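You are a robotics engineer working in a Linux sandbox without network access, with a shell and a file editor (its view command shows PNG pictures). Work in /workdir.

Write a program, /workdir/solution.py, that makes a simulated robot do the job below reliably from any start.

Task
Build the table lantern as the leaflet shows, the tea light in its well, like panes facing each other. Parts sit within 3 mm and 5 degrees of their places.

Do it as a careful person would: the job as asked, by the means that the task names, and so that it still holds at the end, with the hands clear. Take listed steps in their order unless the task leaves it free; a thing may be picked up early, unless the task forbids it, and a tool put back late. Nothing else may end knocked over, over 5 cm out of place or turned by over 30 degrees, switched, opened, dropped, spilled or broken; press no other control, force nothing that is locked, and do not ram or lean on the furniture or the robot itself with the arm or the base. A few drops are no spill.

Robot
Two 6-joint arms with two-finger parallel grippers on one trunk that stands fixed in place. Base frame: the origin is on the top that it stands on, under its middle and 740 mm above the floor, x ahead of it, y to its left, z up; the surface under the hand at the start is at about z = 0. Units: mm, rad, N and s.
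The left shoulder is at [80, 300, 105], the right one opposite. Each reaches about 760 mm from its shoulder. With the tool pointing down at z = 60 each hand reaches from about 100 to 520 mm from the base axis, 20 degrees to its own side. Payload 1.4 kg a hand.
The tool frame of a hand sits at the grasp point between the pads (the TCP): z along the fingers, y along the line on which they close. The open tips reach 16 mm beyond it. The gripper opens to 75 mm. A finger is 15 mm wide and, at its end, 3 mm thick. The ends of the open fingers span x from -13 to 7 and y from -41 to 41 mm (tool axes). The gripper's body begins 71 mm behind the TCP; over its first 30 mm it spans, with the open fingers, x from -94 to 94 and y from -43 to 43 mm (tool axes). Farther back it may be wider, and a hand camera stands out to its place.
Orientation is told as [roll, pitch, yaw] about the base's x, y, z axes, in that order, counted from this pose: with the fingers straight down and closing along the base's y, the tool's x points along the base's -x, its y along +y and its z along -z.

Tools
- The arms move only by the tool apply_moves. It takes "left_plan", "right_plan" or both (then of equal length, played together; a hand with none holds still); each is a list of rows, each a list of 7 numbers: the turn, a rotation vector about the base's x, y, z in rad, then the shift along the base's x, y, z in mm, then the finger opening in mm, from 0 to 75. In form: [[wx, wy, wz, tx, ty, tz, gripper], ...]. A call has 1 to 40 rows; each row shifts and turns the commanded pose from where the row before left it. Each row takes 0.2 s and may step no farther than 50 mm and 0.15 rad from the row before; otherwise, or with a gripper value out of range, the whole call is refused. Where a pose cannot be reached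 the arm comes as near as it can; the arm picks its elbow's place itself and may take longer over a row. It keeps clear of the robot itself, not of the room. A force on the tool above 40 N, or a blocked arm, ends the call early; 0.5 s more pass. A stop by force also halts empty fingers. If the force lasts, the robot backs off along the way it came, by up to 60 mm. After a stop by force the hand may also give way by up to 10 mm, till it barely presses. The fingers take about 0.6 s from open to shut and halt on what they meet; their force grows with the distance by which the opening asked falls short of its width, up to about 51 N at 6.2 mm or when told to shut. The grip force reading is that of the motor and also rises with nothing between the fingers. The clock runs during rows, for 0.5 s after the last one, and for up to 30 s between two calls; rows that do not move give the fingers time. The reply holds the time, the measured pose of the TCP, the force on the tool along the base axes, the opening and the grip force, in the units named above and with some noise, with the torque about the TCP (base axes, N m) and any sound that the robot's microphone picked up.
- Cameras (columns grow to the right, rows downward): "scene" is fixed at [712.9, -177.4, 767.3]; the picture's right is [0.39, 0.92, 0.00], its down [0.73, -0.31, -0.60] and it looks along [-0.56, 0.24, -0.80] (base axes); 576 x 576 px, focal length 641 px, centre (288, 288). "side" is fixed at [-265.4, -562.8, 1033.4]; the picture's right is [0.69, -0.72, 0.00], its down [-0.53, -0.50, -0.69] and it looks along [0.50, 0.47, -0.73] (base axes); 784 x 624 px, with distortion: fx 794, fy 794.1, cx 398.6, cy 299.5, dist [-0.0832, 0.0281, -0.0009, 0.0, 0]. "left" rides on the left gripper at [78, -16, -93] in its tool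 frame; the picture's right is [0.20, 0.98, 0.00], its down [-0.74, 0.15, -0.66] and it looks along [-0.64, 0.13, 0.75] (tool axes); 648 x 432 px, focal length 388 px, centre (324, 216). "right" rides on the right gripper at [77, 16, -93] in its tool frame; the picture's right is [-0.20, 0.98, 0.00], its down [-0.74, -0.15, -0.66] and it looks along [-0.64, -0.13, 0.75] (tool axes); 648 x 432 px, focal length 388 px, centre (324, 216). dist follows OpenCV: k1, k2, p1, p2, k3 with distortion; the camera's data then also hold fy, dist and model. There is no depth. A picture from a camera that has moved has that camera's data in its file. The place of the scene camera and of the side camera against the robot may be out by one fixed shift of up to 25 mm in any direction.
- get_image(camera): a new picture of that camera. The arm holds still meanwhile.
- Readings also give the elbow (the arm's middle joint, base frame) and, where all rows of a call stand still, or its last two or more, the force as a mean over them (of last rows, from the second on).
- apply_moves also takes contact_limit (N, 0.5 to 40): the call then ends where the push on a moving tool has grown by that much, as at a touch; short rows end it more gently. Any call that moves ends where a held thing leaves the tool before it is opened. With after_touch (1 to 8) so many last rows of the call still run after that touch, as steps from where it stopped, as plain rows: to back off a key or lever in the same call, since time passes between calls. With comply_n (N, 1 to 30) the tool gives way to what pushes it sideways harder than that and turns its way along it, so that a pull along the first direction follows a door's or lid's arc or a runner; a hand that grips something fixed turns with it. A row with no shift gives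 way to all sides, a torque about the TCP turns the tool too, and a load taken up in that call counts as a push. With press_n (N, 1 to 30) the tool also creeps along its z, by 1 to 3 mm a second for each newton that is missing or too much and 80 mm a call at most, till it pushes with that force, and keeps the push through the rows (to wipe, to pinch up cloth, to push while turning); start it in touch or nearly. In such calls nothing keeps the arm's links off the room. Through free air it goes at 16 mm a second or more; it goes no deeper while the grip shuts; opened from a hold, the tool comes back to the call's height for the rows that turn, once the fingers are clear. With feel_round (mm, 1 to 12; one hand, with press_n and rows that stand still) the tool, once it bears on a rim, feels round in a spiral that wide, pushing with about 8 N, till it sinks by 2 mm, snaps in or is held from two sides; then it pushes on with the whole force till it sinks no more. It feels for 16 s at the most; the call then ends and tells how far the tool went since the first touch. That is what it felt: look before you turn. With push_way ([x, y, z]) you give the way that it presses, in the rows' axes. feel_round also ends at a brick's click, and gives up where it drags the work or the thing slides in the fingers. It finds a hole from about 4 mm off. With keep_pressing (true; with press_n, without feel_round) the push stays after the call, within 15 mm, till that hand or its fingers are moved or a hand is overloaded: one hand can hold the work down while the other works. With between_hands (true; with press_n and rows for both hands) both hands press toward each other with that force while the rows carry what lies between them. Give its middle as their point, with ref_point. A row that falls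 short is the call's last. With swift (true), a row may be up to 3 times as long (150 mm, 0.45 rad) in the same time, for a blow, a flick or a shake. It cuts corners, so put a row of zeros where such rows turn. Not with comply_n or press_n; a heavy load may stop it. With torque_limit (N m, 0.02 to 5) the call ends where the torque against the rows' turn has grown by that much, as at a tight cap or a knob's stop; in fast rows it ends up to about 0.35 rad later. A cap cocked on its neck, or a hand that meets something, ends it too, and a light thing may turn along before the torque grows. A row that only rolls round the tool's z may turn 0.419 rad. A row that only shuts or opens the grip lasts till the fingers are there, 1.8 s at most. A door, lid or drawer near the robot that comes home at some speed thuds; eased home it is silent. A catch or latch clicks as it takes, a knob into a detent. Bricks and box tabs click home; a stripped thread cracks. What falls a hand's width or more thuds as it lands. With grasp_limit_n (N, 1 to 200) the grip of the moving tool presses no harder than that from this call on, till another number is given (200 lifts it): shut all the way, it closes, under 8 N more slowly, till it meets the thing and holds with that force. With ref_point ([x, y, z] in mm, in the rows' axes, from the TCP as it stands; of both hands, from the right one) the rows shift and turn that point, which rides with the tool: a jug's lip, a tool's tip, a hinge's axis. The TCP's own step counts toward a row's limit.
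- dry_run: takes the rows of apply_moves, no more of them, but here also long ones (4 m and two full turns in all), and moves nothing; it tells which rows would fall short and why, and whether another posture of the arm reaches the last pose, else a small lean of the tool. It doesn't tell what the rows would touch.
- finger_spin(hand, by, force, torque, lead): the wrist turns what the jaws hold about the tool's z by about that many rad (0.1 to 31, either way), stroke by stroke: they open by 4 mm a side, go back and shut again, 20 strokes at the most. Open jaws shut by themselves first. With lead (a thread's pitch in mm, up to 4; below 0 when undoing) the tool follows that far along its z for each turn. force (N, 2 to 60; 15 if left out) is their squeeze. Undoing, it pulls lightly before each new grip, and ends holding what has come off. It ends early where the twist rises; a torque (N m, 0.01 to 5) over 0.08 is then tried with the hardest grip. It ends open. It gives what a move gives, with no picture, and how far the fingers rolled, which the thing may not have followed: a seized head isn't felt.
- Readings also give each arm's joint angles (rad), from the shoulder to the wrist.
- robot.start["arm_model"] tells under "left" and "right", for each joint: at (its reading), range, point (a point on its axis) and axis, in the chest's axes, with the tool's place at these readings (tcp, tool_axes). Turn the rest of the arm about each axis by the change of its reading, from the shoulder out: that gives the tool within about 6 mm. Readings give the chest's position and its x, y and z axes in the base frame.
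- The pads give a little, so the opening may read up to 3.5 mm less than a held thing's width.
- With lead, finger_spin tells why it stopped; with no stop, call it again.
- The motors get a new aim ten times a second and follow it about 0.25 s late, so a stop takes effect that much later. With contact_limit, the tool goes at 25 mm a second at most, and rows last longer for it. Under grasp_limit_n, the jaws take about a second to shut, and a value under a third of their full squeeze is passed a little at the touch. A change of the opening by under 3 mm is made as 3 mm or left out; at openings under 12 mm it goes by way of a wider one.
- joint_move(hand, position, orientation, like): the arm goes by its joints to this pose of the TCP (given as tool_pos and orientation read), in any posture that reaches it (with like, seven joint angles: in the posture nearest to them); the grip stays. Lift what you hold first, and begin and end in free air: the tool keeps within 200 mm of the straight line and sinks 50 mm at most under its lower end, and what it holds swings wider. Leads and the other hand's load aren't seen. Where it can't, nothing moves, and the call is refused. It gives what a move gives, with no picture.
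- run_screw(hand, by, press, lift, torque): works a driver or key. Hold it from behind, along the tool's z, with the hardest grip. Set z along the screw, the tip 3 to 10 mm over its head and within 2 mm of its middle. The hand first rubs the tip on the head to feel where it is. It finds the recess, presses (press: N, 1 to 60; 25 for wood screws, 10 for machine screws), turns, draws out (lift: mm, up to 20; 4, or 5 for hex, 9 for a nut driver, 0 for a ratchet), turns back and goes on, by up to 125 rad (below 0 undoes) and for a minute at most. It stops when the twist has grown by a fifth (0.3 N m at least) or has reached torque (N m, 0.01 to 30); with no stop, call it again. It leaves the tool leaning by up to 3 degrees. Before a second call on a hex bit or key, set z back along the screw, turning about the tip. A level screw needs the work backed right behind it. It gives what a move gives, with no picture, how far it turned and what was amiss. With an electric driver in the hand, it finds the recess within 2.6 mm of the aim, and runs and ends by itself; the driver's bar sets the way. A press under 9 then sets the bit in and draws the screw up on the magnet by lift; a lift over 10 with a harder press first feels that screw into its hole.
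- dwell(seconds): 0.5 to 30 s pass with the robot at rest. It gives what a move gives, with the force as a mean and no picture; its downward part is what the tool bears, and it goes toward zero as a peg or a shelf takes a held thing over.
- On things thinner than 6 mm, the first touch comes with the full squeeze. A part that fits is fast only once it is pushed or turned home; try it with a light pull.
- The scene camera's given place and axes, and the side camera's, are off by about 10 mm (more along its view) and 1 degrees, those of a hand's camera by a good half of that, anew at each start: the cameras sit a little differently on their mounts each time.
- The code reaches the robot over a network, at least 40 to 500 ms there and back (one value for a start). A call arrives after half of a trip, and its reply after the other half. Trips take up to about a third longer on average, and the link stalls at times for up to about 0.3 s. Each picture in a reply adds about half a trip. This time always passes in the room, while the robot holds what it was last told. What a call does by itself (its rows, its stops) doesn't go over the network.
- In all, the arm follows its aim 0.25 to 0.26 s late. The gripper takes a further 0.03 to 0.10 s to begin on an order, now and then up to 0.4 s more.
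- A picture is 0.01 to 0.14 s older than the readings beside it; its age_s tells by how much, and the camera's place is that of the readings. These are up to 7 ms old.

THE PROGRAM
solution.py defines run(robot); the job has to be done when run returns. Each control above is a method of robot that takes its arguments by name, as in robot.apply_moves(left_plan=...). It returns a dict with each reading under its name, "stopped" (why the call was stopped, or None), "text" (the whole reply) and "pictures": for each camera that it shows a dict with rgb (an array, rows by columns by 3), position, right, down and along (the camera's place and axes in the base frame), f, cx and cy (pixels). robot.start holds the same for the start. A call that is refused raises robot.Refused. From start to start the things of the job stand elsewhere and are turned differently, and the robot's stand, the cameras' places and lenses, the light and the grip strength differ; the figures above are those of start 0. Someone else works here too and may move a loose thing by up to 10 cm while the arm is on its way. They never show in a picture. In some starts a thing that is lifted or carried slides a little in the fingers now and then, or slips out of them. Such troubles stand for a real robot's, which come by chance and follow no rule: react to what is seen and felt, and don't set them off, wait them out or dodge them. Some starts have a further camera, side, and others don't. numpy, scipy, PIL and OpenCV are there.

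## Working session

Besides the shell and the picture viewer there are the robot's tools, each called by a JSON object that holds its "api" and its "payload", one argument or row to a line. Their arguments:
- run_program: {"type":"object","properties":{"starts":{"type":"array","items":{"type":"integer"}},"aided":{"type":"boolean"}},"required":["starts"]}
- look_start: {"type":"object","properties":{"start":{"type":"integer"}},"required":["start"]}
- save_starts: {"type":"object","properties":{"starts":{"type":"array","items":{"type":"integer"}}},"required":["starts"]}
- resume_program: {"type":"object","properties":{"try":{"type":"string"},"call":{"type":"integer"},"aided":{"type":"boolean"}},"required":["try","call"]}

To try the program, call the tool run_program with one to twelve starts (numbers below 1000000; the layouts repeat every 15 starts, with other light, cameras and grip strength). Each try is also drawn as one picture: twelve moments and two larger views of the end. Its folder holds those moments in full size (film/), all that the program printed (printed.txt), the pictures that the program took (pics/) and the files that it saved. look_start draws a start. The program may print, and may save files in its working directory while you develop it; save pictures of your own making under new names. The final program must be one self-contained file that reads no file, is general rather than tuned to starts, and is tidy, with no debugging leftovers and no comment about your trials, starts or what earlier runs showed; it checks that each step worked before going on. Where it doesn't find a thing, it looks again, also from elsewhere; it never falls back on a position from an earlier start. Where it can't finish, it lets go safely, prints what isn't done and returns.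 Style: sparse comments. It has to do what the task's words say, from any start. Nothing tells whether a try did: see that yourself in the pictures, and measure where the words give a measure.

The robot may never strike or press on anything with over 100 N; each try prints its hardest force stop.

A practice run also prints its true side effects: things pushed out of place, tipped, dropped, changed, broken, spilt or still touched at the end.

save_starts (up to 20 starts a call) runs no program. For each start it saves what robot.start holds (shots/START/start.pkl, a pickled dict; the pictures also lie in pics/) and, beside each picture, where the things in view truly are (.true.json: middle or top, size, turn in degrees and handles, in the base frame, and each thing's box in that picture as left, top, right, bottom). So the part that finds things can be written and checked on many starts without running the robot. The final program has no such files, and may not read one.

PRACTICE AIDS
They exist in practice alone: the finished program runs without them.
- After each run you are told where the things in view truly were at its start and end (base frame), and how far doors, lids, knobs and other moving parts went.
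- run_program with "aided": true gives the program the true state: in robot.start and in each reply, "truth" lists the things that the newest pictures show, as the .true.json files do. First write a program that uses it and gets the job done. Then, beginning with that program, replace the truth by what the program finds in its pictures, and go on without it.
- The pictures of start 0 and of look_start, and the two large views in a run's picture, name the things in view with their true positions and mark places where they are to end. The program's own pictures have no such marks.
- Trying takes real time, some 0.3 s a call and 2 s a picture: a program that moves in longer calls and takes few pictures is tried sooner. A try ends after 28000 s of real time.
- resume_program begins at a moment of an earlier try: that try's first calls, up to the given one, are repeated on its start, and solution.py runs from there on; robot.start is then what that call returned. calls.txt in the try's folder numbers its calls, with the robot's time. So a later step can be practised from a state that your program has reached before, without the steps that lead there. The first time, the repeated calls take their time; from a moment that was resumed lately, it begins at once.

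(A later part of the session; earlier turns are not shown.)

```bash
cd /workdir/dev && cat src/f_arm.py src/g_space.py
```

```text
# ---------------------------------------------------------------- arms

def read_pose(reply, side):
    return pose(Rotation.from_euler("xyz", reply[side + "_orientation"]).as_matrix() @ DOWN, reply[side + "_tool_pos"])


class Chain:
    """The nominal kinematics of an arm."""

    AXES = (2, 1, 1, 1, 0, 2)

    def __init__(self, model, chest):
        points, axes = np.array(model["point"])[JOINTS] + chest, np.array(model["axis"])[JOINTS]
        tool = pose(Rotation.from_matrix(np.transpose(model["tool_axes"])).as_matrix(), np.add(model["tcp"], chest))
        wrist = points[5] + axes[5] * ((points[4] - points[5]) @ axes[5])
        self.foot = np.r_[points[0, :2], 0]
        self.lengths = norm([points[2] - points[1], points[3] - points[2], wrist - points[3]], axis=1)
        self.shoulder = np.array([norm(points[1, :2] - points[0, :2]), 0, points[1, 2]])
        self.links = [self.foot, self.shoulder, *np.outer(self.lengths, UP), np.zeros(3)]
        self.reach = -apply(inv(tool), wrist)
        q = self.solve(tool)
        signs = np.sign([F[:3, k] @ axis for F, k, axis in zip(self.frames(q), self.AXES, axes)])
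        room = (np.array(model["range"])[JOINTS] - np.array(model["at"])[JOINTS, None]) * signs[:, None]
        self.low, self.high = q + room.min(1), q + room.max(1)

    def frames(self, q):
        """The poses of the six links and the tool, for any stack of joint angles."""
        T, out = np.eye(4), []
        for j, k in enumerate(self.AXES):
            S = np.broadcast_to(place(*self.links[j]), q.shape[:-1] + (4, 4)).copy()
            a, b = (k + 1) % 3, (k + 2) % 3
            S[..., a, a] = S[..., b, b] = np.cos(q[..., j])
            S[..., b, a] = np.sin(q[..., j])
            S[..., a, b] = -S[..., b, a]
            T = T @ S
            out.append(T)
        return out + [T @ place(*self.reach)]

    def tool(self, q):
        return self.frames(q)[-1]

    def solve(self, T):
        upper, fore, drop = self.lengths
        x, y, z = np.moveaxis(T[..., :3, 3] - T[..., :3, :3] @ self.reach - self.foot, -1, 0)
        turn = np.arctan2(y, x)
        c, s = np.cos(turn)[..., None], np.sin(turn)[..., None]
        ahead, across = c * T[..., 0, :3] + s * T[..., 1, :3], c * T[..., 1, :3] - s * T[..., 0, :3]
        pitch = np.arctan2(ahead[..., 2], T[..., 2, 2]) % (2 * np.pi)
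        r, z = np.hypot(x, y) - self.shoulder[0] - drop * np.sin(pitch), z - self.shoulder[2] - drop * np.cos(pitch)
        elbow = np.arccos(np.clip((r * r + z * z - upper ** 2 - fore ** 2) / (2 * upper * fore), -1, 1))
        lift = np.arctan2(r, z) - np.arctan2(fore * np.sin(elbow), upper + fore * np.cos(elbow))
        return np.stack([turn, lift, elbow, pitch - lift - elbow, -np.arcsin(np.clip(across[..., 2], -1, 1)),
                         np.arctan2(across[..., 0], across[..., 1])], -1)

    def room(self, q):
        """The angle left to the nearest joint limit or singular posture."""
        limits = np.minimum(q - self.low, self.high - q).min(-1)
        return np.minimum(limits, np.minimum(q[..., 2] - 0.45, 1.25 - np.abs(q[..., 4])))

    def jacobian(self, q):
        *links, T = self.frames(q)
        axes = np.array([F[:3, k] for F, k in zip(links, self.AXES)])
        levers = T[:3, 3] - np.array([F[:3, 3] for F in links])
        return np.vstack([(axes @ T[:3, :3]).T, (np.cross(axes, levers) @ T[:3, :3]).T])


# Per joint, in degrees: zero error, gain error, sag and play; their usual size and their spread.
JOINT_ERROR = np.array([[0] * 6, [0] * 6, [0, 0.3, 0.4, 2.9, 0, 0], [0.14, 0.04, 0.02, 0.02, 0.1, 0.04]])
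JOINT_DOUBT = np.array([[0.7, 0.7, 0.7, 2.8, 2.8, 2.8], [0.2] * 6, [0.01, 0.2, 0.3, 2, 0.01, 0.01], [0.05] * 6])
STICK = np.array([4, 9, 4, 4, 5, 5]) * 1e-3
LEVER = np.array([400, 400, 330, 240, 200, 170.0])
WOBBLE = spread(0.12, 0.5)
OPEN = 75.0
LINK_BALLS = [np.array(balls, float) for balls in (
    [(0, 0, 35, 50), (20, 0, 105, 48)],
    [(0, 0, z, 40) for z in np.linspace(60, 264, 5)],
    [(58 * t - 58, 0, 14 + 238 * t, 38) for t in np.linspace(0, 0.8, 5)],
    [(0, 0, 0, 48), (0, 0, 74, 44), (-65, 0, 74, 42), (-50, 0, 30, 40)])]


def stride(way):
    """About how far the hand travels for a change of the joint angles."""
    return norm(way * LEVER, axis=-1)


def carry(F, balls):
    """Balls (centre, radius) that ride on a pose, or on a stack of poses."""
    centres = balls[:, :3] @ np.swapaxes(F[..., :3, :3], -1, -2) + F[..., None, :3, 3]
    return np.concatenate([centres, np.broadcast_to(balls[:, 3:], centres.shape[:-1] + (1,))], -1)


class Arm:
    """An arm with its errors: where the hand truly is for the joint angles that the motors read."""

    def __init__(self, robot, belief, side):
        self.robot, self.side = robot, side
        self.chain = Chain(robot.start["arm_model"][side], robot.start["chest position"])
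        self.command = read_pose(robot.start, side)
        self.q = self.first_q = self.chain.solve(self.command)
        self.play = np.zeros(6)
        self.gap = self.opening = float(np.clip(robot.start[side + "_finger_gap"], 0, OPEN))
        self.stand = Body(belief, None, place(*self.chain.foot), spread(0.8, (9, 9, 6)))
        self.joints = Unknown(belief, JOINT_ERROR.ravel() * DEG, np.diag((JOINT_DOUBT.ravel() * DEG) ** 2))
        self.hand = Body(belief, Body(belief, self, place(z=-1), spread(0.3, 1.2)), place(), WOBBLE)
        self.lens = Picture(robot.start["pictures"][side])
        self.greens = TABLE_COLOUR[None]
        self.mount = inv(self.command) @ self.lens.told
        self.camera = Body(belief, self.hand, self.mount, spread(0.5, (4, 4, 7)))

    def terms(self, q):
        moments = np.zeros_like(q)
        weights = np.sin(np.cumsum(q[..., 1:4], -1)) * [1.22, 0.69, 0.165]
        moments[..., 3:0:-1] = np.cumsum(weights[..., ::-1], -1)
        return np.stack(np.broadcast_arrays(1.0, q - self.first_q, moments, -self.play), -2)

    def bias(self, q):
        return (self.terms(q) * self.joints.value.reshape(4, 6)).sum(-2)

    def origin(self):
        return self.stand.pose() @ place(*-self.chain.foot)

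    def tip(self):
        return self.hand.parent.offset.value @ self.hand.offset.value

    def pose(self):
        return self.origin() @ self.chain.tool(self.q + self.bias(self.q))

    def slope(self):
        H = adjoint(inv(self.pose()) @ self.stand.pose()) @ self.stand.slope()
        J = self.chain.jacobian(self.q + self.bias(self.q))
        H[:, self.joints.span] = np.hstack([J * term for term in self.terms(self.q)])
        return H

    def solve(self, T):
        """The readings at which the hand truly has this pose."""
        true = self.chain.solve(inv(self.origin()) @ T @ inv(self.tip()))
        return true - self.bias(true - self.bias(true))

    def posture(self, q):
        """The balls that fill the links, and the pose of the hand."""
        origin = self.origin()
        frames = [origin @ F for F in self.chain.frames(q + self.bias(q))]
        return np.concatenate([carry(F, b) for F, b in zip(frames, LINK_BALLS)], -2), frames[-1] @ self.tip()

    def gripper(self, gap):
        return hand_balls(round(gap), tuple(self.mount[:3, 3]))

    def sense(self, reading, aims=()):
        """Takes in a new reading; the aims on the way tell on which side of its play each joint lies."""
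        travelled = 0.0
        for aim, slack in [(aim, 2 * STICK) for aim in aims] + [(self.chain.solve(reading), 0)]:
            way = np.clip(self.q, aim - slack, aim + slack) - self.q
            self.q, self.play = self.q + way, np.clip(self.play + way / 0.002, -1, 1)
            travelled += stride(way)
        self.unsettle(np.exp(-travelled / 120))

    def unsettle(self, keep):
        self.hand.offset.value = nudge(between(place(), self.hand.offset.value) * keep)
        self.hand.offset.fade(keep, WOBBLE)

    def picture(self):
        picture = Picture(self.robot.get_image(camera=self.side)["pictures"][self.side])
        if len(self.greens) == 1:
            self.mount = inv(read_pose(self.robot.dwell(seconds=0.5), self.side)) @ picture.told
        self.sense(picture.told @ inv(self.mount))
        # The table top serves as the reference that takes out this camera's colour cast.
        self.greens = np.vstack([self.greens, picture.table_colours()])[-8000:]
        picture.rgb *= TABLE_COLOUR / np.median(self.greens, 0)
        return picture

    def send(self, aims, **options):
        """Commands these joint angles in turn."""
        rows = []
        for T in self.chain.tool(np.array(aims)):
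            turn, shift = rotvec(T[:3, :3] @ self.command[:3, :3].T), (T - self.command)[:3, 3]
            count = int(max(norm(turn) / 0.14, norm(shift) / 45)) + 1
            rows += [np.r_[turn / count, shift / count, self.opening].round(6).tolist()] * count
            self.command = T
        for first in range(0, len(rows), 40):
            reply = self.robot.apply_moves(**{self.side + "_plan": rows[first:first + 40]}, **options)
            reading, self.gap = read_pose(reply, self.side), reply[self.side + "_finger_gap"]
            trouble = reply["stopped"] or next((key for key in reply if "out of reach" in key), None)
            if trouble:
                self.sense(reading)
                self.command = reading
                raise Failed(f"the {self.side} arm stopped: {trouble}")
        self.sense(reading, aims)

    def lead(self):
        return self.chain.solve(self.command) - self.q

    def fingers(self, opening, **options):
        if opening != self.opening:
            self.opening = opening
            self.send([self.q + self.lead()] * 2, **options)

    def relax(self):
        """Takes the lead out of the command, so that the hand neither pushes nor creeps."""
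        self.send([self.q + np.clip(self.lead(), -STICK, STICK) / 4])

    def line(self, start, goal, step):
        way = between(start, goal)
        rows = int(np.ceil(max(norm(way[3:]), 250 * norm(way[:3]), 0.01) / step))
        return self.solve(np.array([start @ nudge(way * t) for t in np.linspace(0, 1, rows + 1)]))

    def glide(self, goal, step=6.0):
        """Moves the hand straight to a pose, each joint led by its friction. That also bounds the push."""
        path = self.line(self.hand.pose(), goal, step)
        if self.chain.room(path[1:]).min() < min(-0.01, self.chain.room(self.q) - 0.01):
            raise Failed(f"the {self.side} arm can't reach that far")
        way = np.diff(path, axis=0)
        sign, lead = np.sign(way), self.lead()
        ahead = sign * np.clip(sign * lead, 0.7 * STICK, 2.5 * STICK)
        self.send(path[1:] + np.where(np.abs(way) * len(way) > 6e-4, ahead, np.clip(lead, -STICK, STICK) / 2))


# ---------------------------------------------------------------- free space

MARGIN = 20.0
POLE = np.array([(0, 0, 20, 58)] + [(-10, 0, z, 46) for z in range(70, 700, 50)], float)


def steps(a, b, length):
    return np.linspace(a, b, int(stride(b - a) / length) + 2)


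class Space:
    """What an arm has to keep clear of. hand: balls that ride on it; floor: the least height for the hand."""

    def __init__(self, arm, hand, boxes, balls, floor):
        self.arm, self.hand, self.balls = arm, hand, balls
        self.floor = min(floor, (carry(arm.hand.pose(), hand) @ [0, 0, 1, -1]).min() - MARGIN - 5)
        poses = np.array([inv(T) for T, _ in boxes], np.float32)
        self.axes, self.shifts = poses[:, :3, :3].transpose(1, 2, 0), poses[:, :3, 3].T[:, None]
        self.halves = np.array([half for _, half in boxes], np.float32).T[:, None]

    def clearance(self, Q, fingers=0.0):
        """The least distance for each posture; the fingers count as so much farther away."""
        links, T = self.arm.posture(Q)
        hand = carry(T, self.hand)
        hand[:, self.hand[:, 3] < 6, 3] -= fingers
        moving = np.concatenate([links[:, 3:], hand], 1)
        P = moving[..., :3].reshape(-1, 3).astype(np.float32)
        to_boxes = np.sqrt((np.maximum(np.abs(P @ self.axes + self.shifts) - self.halves, 0) ** 2).sum(0).min(1))
        to_balls = (cdist(P, self.balls[:, :3]) - self.balls[:, 3]).min(1)
        around = np.minimum(np.minimum(to_boxes, to_balls), P[:, 2]).reshape(len(Q), -1) - moving[..., 3]
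        bulk, trunk = hand[:, self.hand[:, 3] > 9, None], links[:, None, :7]
        own = norm(bulk[..., :3] - trunk[..., :3], axis=3) - bulk[..., 3] - trunk[..., 3] + 8
        return np.min([around.min(1), own.min((1, 2)), (hand[..., 2] - hand[..., 3]).min(1) - self.floor,
                       300 * self.arm.chain.room(Q)], 0)

    def route(self, start, goal):
        """Joint angles to pass on a free way, from two random trees; None if there is none."""
        ends = np.array([start, goal])
        tight = self.clearance(ends) - 2

        def reach(a, b):
            Q = steps(a, b, 12)
            need = np.minimum((tight + 0.2 * stride(Q[:, None] - ends)).min(1), MARGIN)
            for first in range(1, len(Q), 12):
                blocked = np.flatnonzero(self.clearance(Q[first:first + 12]) < need[first:first + 12])
                if len(blocked):
                    return Q[first + blocked[0] - 1], False
            return b, True

        def grow(tree, target):
            branch = tree[stride(np.array([branch[-1] for branch in tree]) - target).argmin()]
            end, arrived = reach(branch[-1], target)
            tree.append(branch + [end])
            return arrived

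        trees = [[start]], [[goal]]
        for k in range(700):
            if grow(trees[k % 2], trees[1 - k % 2][-1][-1]):
                path = trees[0][-1] + trees[1][-1][-2::-1]
                break
            above = place(*RNG.normal([0, 0, 70], [30, 30, 40])) @ self.arm.posture(ends[k % 2])[1]
            anywhere = RNG.normal(start + (goal - start) * RNG.random(), 0.25 + k / 1000)
            target = RNG.normal(self.arm.solve(above), 0.1) if RNG.random() < 0.5 else anywhere
            grow(trees[k % 2], np.clip(target, self.arm.chain.low + 0.1, self.arm.chain.high - 0.1))
        else:
            return None
        for _ in range(30 if len(path) > 2 else 0):
            i, j = np.sort(RNG.choice(len(path) - 1, 2, replace=False))
            a, b = (path[k] + (path[k + 1] - path[k]) * RNG.random() for k in (i, j))
            if reach(a, b)[1]:
                path = path[:i + 1] + [a, b] + path[j + 1:]
        return path

    def travel(self, goal, short=0.0):
        """Goes there, or to so far short of it, on a free way: slowly near things and at both ends."""
        path = self.route(self.arm.q, goal)
        if path is None:
            raise Failed(f"no free way for the {self.arm.side} arm")
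        Q = np.vstack([steps(a, b, 8) for a, b in zip(path, path[1:])])
        lengths = stride(np.diff(Q, axis=0, prepend=Q[:1]))
        gone = np.cumsum(lengths)
        if gone[-1] < short + 12:
            return
        Q, lengths, gone = (values[gone <= gone[-1] - short] for values in (Q, lengths, gone))
        pace = np.minimum(np.clip(self.clearance(Q), 10, 34), 6 + 3 * np.sqrt(np.minimum(gone, gone[-1] - gone)))
        time = np.cumsum(lengths / pace)
        ticks = np.linspace(0, time[-1], int(time[-1]) + 2)[1:]
        self.arm.send(np.transpose([np.interp(ticks, time, angles) for angles in Q.T]))
```

```bash
cd /workdir/dev && cat src/h_view.py src/i_world.py
```

```text
# ---------------------------------------------------------------- seeing

ON_TABLE = spread((0.05, 0.05, 5), (7, 7, 0.05))
GRID_STEP = 4.0
GRID = np.stack(np.meshgrid(np.arange(-40, 700, GRID_STEP), np.arange(-520, 520, GRID_STEP), indexing="ij"), -1)


def in_axes(cov, T):
    """The covariance of a motion, as it acts on something that rides at T."""
    return adjoint(inv(T)) @ cov @ adjoint(inv(T)).T


class Links:
    """An arm's links, as something that hides things."""

    def __init__(self, balls):
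        self.balls = balls

    def hides(self, eye, P, grow):
        rays, centres = P - eye, self.balls[:, :3] - eye
        along, length = rays @ centres.T, (rays * rays).sum(1)[:, None]
        t = np.clip(along / length, 0, 1)
        return ((centres * centres).sum(1) - 2 * t * along + t * t * length < (self.balls[:, 3] + grow) ** 2).any(1)


def arm_blockers(arm, q, gap):
    links, T = arm.posture(q)
    return [(Links(links), place(), 0), (hand_shape(round(gap), tuple(arm.mount[:3, 3])), T, 2.0)]


def unhidden(eye, P, blockers):
    keep = np.arange(len(P))
    for shape, T, grow in blockers:
        keep = keep[~shape.hides(apply(inv(T), eye), apply(inv(T), P[keep]), grow)]
    return keep


@functools.cache
def footprints(kind, rest):
    """For each turn on the table: the pose, and masks of the part and of a band around it."""
    cells = np.stack(np.meshgrid(*[np.arange(-36, 37) * GRID_STEP] * 2, [-1.0], indexing="ij"), -1).reshape(-1, 3)
    masks = []
    for yaw in np.arange(0, 360 / (1 if tilt_of(kind.rests[rest]) else len(kind.turns)), 10):
        T = place(yaw=yaw * DEG) @ kind.rests[rest]
        inside = kind.shape.hides(apply(inv(T), UP * 1e5), apply(inv(T), cells)).reshape(73, 73).astype(np.float32)
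        band = cv2.dilate(inside, np.ones((11, 11))) - cv2.dilate(inside, np.ones((3, 3)))
        masks.append((T, inside / max(inside.sum(), 1), band / max(band.sum(), 1)))
    return masks


class View:
    """One picture from a hand camera, and what it tells about the parts."""

    def __init__(self, world, arm):
        self.world, self.belief, self.arm, self.picture = world, world.belief, arm, arm.picture()

    def blockers(self, but=None):
        other = self.world.other(self.arm)
        own = hand_shape(round(self.arm.gap)), self.arm.hand.pose(), 1.0
        return [own] + arm_blockers(other, other.q, other.gap) + self.world.blockers(but)

    def colours(self, P, but=None):
        """Which of the points are in sight, and their colours."""
        camera = self.arm.camera.pose()
        C = apply(inv(camera), P)
        seen = np.flatnonzero(self.picture.shows(C))
        seen = seen[unhidden(camera[:3, 3], P[seen], self.blockers(but))]
        columns, rows = self.picture.project(C[seen]).round().astype(int).T
        return seen, self.picture.rgb[rows, columns]

    def match(self, part, extra=0.0, lower=0.0):
        back, H = inv(self.arm.camera.pose()), part.seen_from(self.arm.camera)[1]
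        T = back @ place(z=-lower) @ part.pose()
        blockers = [(shape, back @ U, grow) for shape, U, grow in self.blockers(part)]
        cov = H @ self.belief.cov @ H.T + spread(0.1, 0.2) + extra
        if part.kind in (STAR, HEART) and abs(part.votes) < 25:
            star, heart = (Match(self.picture, kind.shape, T, cov, blockers) for kind in (STAR, HEART))
            part.votes += (star.support - heart.support) * (max(star.share, heart.share) > 0.6)
            part.kind = STAR if part.votes > 0 else HEART
        return Match(self.picture, part.kind.shape, T, cov, blockers)

    def fuse(self, body, match):
        T, H = body.seen_from(self.arm.camera)
        share = np.linalg.inv(np.eye(6) + match.info @ spread(0.06, 0.12))
        self.belief.fuse(H, share @ match.info, share @ (match.drive - match.info @ between(match.T, T)))

    def find_fingers(self):
        """The open fingers show how the camera sits on the hand."""
        T, H = self.arm.hand.seen_from(self.arm.camera)
        match = Match(self.picture, finger_outline(self.arm.gap), T, H @ self.belief.cov @ H.T, tries=600)
        if match.share > 0.6:
            self.fuse(self.arm.hand, match)
        return match.share > 0.6

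    def track(self, part, wary):
        match = self.match(part)
        if match.size < 6:
            return
        if wary or match.share < 0.6:
            slides = (0, 9, 18, 27) if part.held() else (0,)
            wide = max((self.match(part, part.unrest, lower) for lower in slides), key=Match.score)
            if wide.share > 0.6 and wide.support > 12 and wide.score() > match.score() + 1.5 + match.support * (
                    0.03 if part.held() else 0.15):
                jump = between(part.seen_from(self.arm.camera)[0], wide.T)
                part.offset.loosen(part.unrest + np.outer(jump, jump))
                match = wide
        if match.share > 0.55 and (match.support > 12 or not part.lost):
            self.fuse(part, match)
            part.lost, part.misses = False, 0
        elif match.size > 15 and match.share < 0.3:
            part.misses += 1
            if not part.done or part.misses > 6:
                part.lost, part.done = True, False

    def spots(self, part):
        """Poses on the table that the colours speak for, the best first."""
        found = []
        for rest in range(len(part.kind.rests)):
            height = apply(part.kind.rests[rest], part.kind.shape.points)[:, 2].max()
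            seen, colours = self.colours(np.c_[GRID.reshape(-1, 2), np.full(GRID.size // 2, min(0.6 * height, 12))])
            stuff, table = np.zeros((2, *GRID.shape[:2]), np.float32)
            stuff.flat[seen], table.flat[seen] = likeness(colours, part.kind.shape.stuff), likeness(colours, "table")
            if part.kind in (BASE, PANE_HOLDER):
                stuff.flat[seen] = np.maximum(stuff.flat[seen], likeness(colours, "red") + likeness(colours, "blue"))
            masks = footprints(part.kind, rest)
            scores = np.array([cv2.filter2D(stuff - table, -1, inside).clip(0) * cv2.filter2D(table, -1, band)
                               for _, inside, band in masks])
            best = scores.max(0)
            for cell in zip(*np.nonzero((best > 0.2) & (best == cv2.dilate(best, np.ones((9, 9)))))):
                found.append((best[cell], place(*GRID[cell]) @ masks[scores[:, *cell].argmax()][0], rest))
        return sorted(found, key=lambda spot: -spot[0])[:3]

    def search(self, part):
        """Looks for a lost part, with whatever stands in it, all over the table."""
        before = part.parent, part.offset.value
        members = [other for other in self.world.parts if other.parent is part]
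        best = 0.62, None, None
        for _, T, rest in self.spots(part):
            cov = in_axes(4 * ON_TABLE, part.kind.rests[rest])
            if members:
                T = max(T @ part.kind.turns, key=lambda U: U[:3, 0] @ before[1][:3, 0])
            part.parent, part.offset.value, part.lost = None, T, False
            match = self.match(part, cov)
            part.offset.value = self.arm.camera.pose() @ match.T
            matches = [self.match(each) for each in [part] + members]
            share = sum(m.support for m in matches) / (sum(m.size for m in matches) + 1)
            whole = self.picture.shows(apply(match.T, part.kind.shape.points)).mean() > 0.6
            if whole and min(share, matches[0].share) > best[0]:
                best = share, part.offset.value, rest
            part.parent, part.offset.value, part.lost = *before, True
        _, T, rest = best
        if T is not None:
            upright = T @ inv(part.kind.rests[rest])
            part.parent, part.offset.value, part.lost = None, T, False
            part.unrest = in_axes(ON_TABLE, part.kind.rests[rest])
            match = self.match(part)
            level = place(*upright[:2, 3], yaw=yaw_of(upright)) @ part.kind.rests[rest]
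            part.offset.reset(level, in_axes(spread((0.1, 0.1, 20), (60, 60, 0.1)), part.kind.rests[rest]))
            self.fuse(part, match)
            part.seat = Seat(None, level, 0)


# ---------------------------------------------------------------- the work table

TALLEST = 150.0
PATCHES = [(400, 210), (330, 40), (200, -20), (170, -160), (470, 80), (430, 370), (260, -320), (90, -100)]


class World:
    """The arms and the parts, as far as they are known."""

    def __init__(self, robot):
        self.belief = belief = Belief()
        self.arms = [Arm(robot, belief, side) for side in HANDS]
        self.parts = [Part(belief, kind) for kind in (FRAME, ROOF, BASE, POST_HOLDER, PANE_HOLDER, LIGHT)]
        self.frame, self.roof, self.base, post_holder, pane_holder, self.light = self.parts
        posts = [Part(belief, POST, Seat(post_holder, place(*corner * 32, 11), TENON),
                      spread((0.4, 0.4, 1.5), (0.5, 0.5, 0.2))) for corner in CORNERS]
        self.panes = [Part(belief, STAR, Seat(pane_holder, place(0, y, 10), 14),
                           spread((2.5, 0.3, 0.7), (1, 0.6, 0.2))) for y in (-67.5, -22.5, 22.5, 67.5)]
        self.parts += posts + self.panes
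        self.far_side = 470.0
        self.floor = TALLEST

    def other(self, arm):
        return self.arms[arm is self.arms[0]]

    def blockers(self, but=None):
        return [(part.kind.shape, part.pose(), 0.8) for part in self.parts if part is not but and not part.root().lost]

    def hand(self, arm, gap=None):
        """The balls of a gripper and its load, or of the empty gripper at the given gap."""
        loads = [carry(part.offset.value, part.kind.shape.balls) for part in self.parts if part.parent is arm.hand]
        return np.vstack([arm.gripper(arm.gap)] + loads) if gap is None else arm.gripper(gap)

    def balls(self, arm, q, hand):
        links, T = arm.posture(q)
        return np.concatenate([links, carry(T, hand)], -2).reshape(-1, 4)

    def space(self, arm, gap=None, but=None, alone=False, also=()):
        boxes = [(part.pose() @ place(*middle), half) for part in self.parts for middle, half in part.kind.shape.boxes
                 if part is not but and not part.held()]
        # The leaflet stands behind the kit and slopes away.
        boxes.append((pose(rot([0, 0.4, 0]), [self.far_side, 0, 0]) @ place(200, 0, 150), (200, 340, 160)))
        other = self.other(arm)
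        balls = [POLE, *also] + ([] if alone else [self.balls(other, other.q, self.hand(other))])
        return Space(arm, self.hand(arm, gap), boxes, np.vstack(balls), self.floor)

    def look(self, arm, wary=()):
        """Updates all parts in sight; the wary ones may well have shifted."""
        view = View(self, arm)
        for part in sorted(self.parts, key=lambda part: (part.root() is not part, part in wary)):
            part.offset.loosen(part.unrest * 0.01 ** 2)
            if part.root() is part or not part.root().lost:
                view.track(part, part in wary)
        for part in self.parts:
            if part.lost and not part.held():
                view.search(part)

    def view(self, arm, points, distance, steep, across=None, blockers=None, also=()):
        """Takes a camera to where it sees the points well, if possible across another line of sight."""
        count, target, other, mount = 12000, points.mean(0), self.other(arm), arm.camera.offset.value
        x, y, _ = target - arm.chain.foot
        heading, lean, roll, far = RNG.uniform([-1.7, -0.6, -2, 0.8], [1.7, 1.2, 2, 2], (count, 4)).T
        R = tool_axes(np.arctan2(y, x) + heading, lean, roll)
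        sight = R @ mount[:3, :3] @ [0.02, -0.17, 0.985]
        tools = pose(R, target - sight * far[:, None] * distance - R @ mount[:3, 3])
        Q = arm.solve(tools)
        cost = 2 * np.abs(np.arcsin(-sight[:, 2]) - steep * DEG) + 2 * np.abs(far - 1) + stride(Q - arm.q) / 1500
        if across is not None:
            cost += 1.5 * (sight[:, :2] @ across[:2] / norm(across[:2]) / norm(sight[:, :2], axis=1)) ** 2
        lowest = carry(tools, np.array([[0, 0, 16, 0], [*mount[:3, 3], 30]])) @ [0, 0, 1, -1]
        order = np.flatnonzero((arm.chain.room(Q) > 0.1) & (lowest.min(1) > max(self.floor, 45) + MARGIN))
        order, space, free = order[np.argsort(cost[order])], self.space(arm, also=also), []
        for batch in np.split(order, np.arange(200, len(order), 200)):
            if len(batch) and len(free) < 50:
                free += list(batch[space.clearance(Q[batch]) > MARGIN + 4])[:50]
        blockers = blockers or self.blockers() + arm_blockers(other, other.q, other.gap)
        for k in free:
            camera = tools[k] @ mount
            shown = points[arm.lens.shows(apply(inv(camera), points), 15)]
            fingers = hand_shape(round(arm.gap)), tools[k], 1.0
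            cost[k] -= 5 * len(unhidden(camera[:3, 3], shown, blockers + [fingers])) / len(points)
        for k in sorted(free, key=lambda k: cost[k])[:3]:
            with contextlib.suppress(Failed):
                return self.space(arm).travel(Q[k])
        raise Failed(f"the {arm.side} camera can't get a view")

    def park(self, arm):
        x, y, _ = arm.chain.foot
        self.space(arm).travel(arm.solve(pose(tool_axes(np.sign(y) * 0.4, 0.4), [x + 290, 1.4 * y, 240])))

    def rise(self, arm):
        """Straight up, till the hand is above everything."""
        T = arm.hand.pose()
        x, y, _ = T[:3, 3] - arm.chain.foot
        leans = rot(np.outer([0.28, 0.0, 0.5], [y, -x, 0]) / np.hypot(x, y))
        Q = arm.solve(pose(leans @ T[:3, :3], [*T[:2, 3], TALLEST + 45]))
        if T[2, 3] < TALLEST + 35:
            self.space(arm).travel(Q[np.minimum(arm.chain.room(Q), 0.05).argmax()])

    def scan(self, arm, spot, wary=()):
        with contextlib.suppress(Failed):
            self.park(self.other(arm))
        with contextlib.suppress(Failed):
            self.view(arm, lattice((80, 80, 0), 54) + spot, RNG.uniform(280, 330), RNG.uniform(48, 62))
            arm.fingers(OPEN)
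            self.look(arm, wary)

    def survey(self):
        """Finds all parts, and with them the errors of both arms."""
        for arm in self.arms:
            self.rise(arm)
            arm.fingers(OPEN)
            self.park(arm)
        for arm in self.arms:
            if not any(View(self, arm).find_fingers() for _ in range(3)):
                raise Failed(f"the {arm.side} camera doesn't show its fingers")
            for x, y in PATCHES[:4]:
                self.scan(arm, (x, y * np.sign(arm.chain.foot[1]), 20))
        self.find(self.parts)
        for arm in self.arms[::-1] * 2:
            if np.diff(sorted(pane.votes for pane in self.panes))[1] < 12:
                self.scan(arm, self.panes[0].root().middle())
        for pane, kind in zip(sorted(self.panes, key=lambda pane: pane.votes), (HEART, HEART, STAR, STAR)):
            pane.kind, pane.votes = kind, np.inf
        for unknown in self.belief.unknowns:
            unknown.loosen(unknown.prior * 0.04 ** 2)

    def find(self, needed):
        """Looks for missing parts where they last were, then all over the table."""
        for part in self.parts:
            for eye in self.arms * 2:
                if part.lost and part.held() and part.parent is not eye.hand:
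                    self.view(eye, part.points(), 260, 30)
                    self.look(eye, [part])
        eyes = [arm for arm in self.arms if all(part.parent is not arm.hand for part in self.parts)]
        last = [part.middle() for part in self.parts if part.lost and part.middle()[2] > 0][:2]
        tour = [(arm, spot) for spot in last for arm in sorted(eyes, key=lambda arm: norm(arm.chain.foot - spot))]
        tour += [(arm, (x, y * np.sign(arm.chain.foot[1]), 20)) for arm in eyes * 2 for x, y in PATCHES]
        for arm, spot in tour:
            if any(part.lost and not part.held() for part in self.parts):
                self.floor = TALLEST
                with contextlib.suppress(Failed):
                    self.rise(arm)
                    self.rise(self.other(arm))
                self.scan(arm, spot)
        self.floor = -50.0
        self.far_side = max(part.points()[:, 0].max() for part in self.parts if part.parent is None) + 15
        for part in needed:
            if part.missing():
                raise Failed(f"can't find the {part.kind.name}")
```

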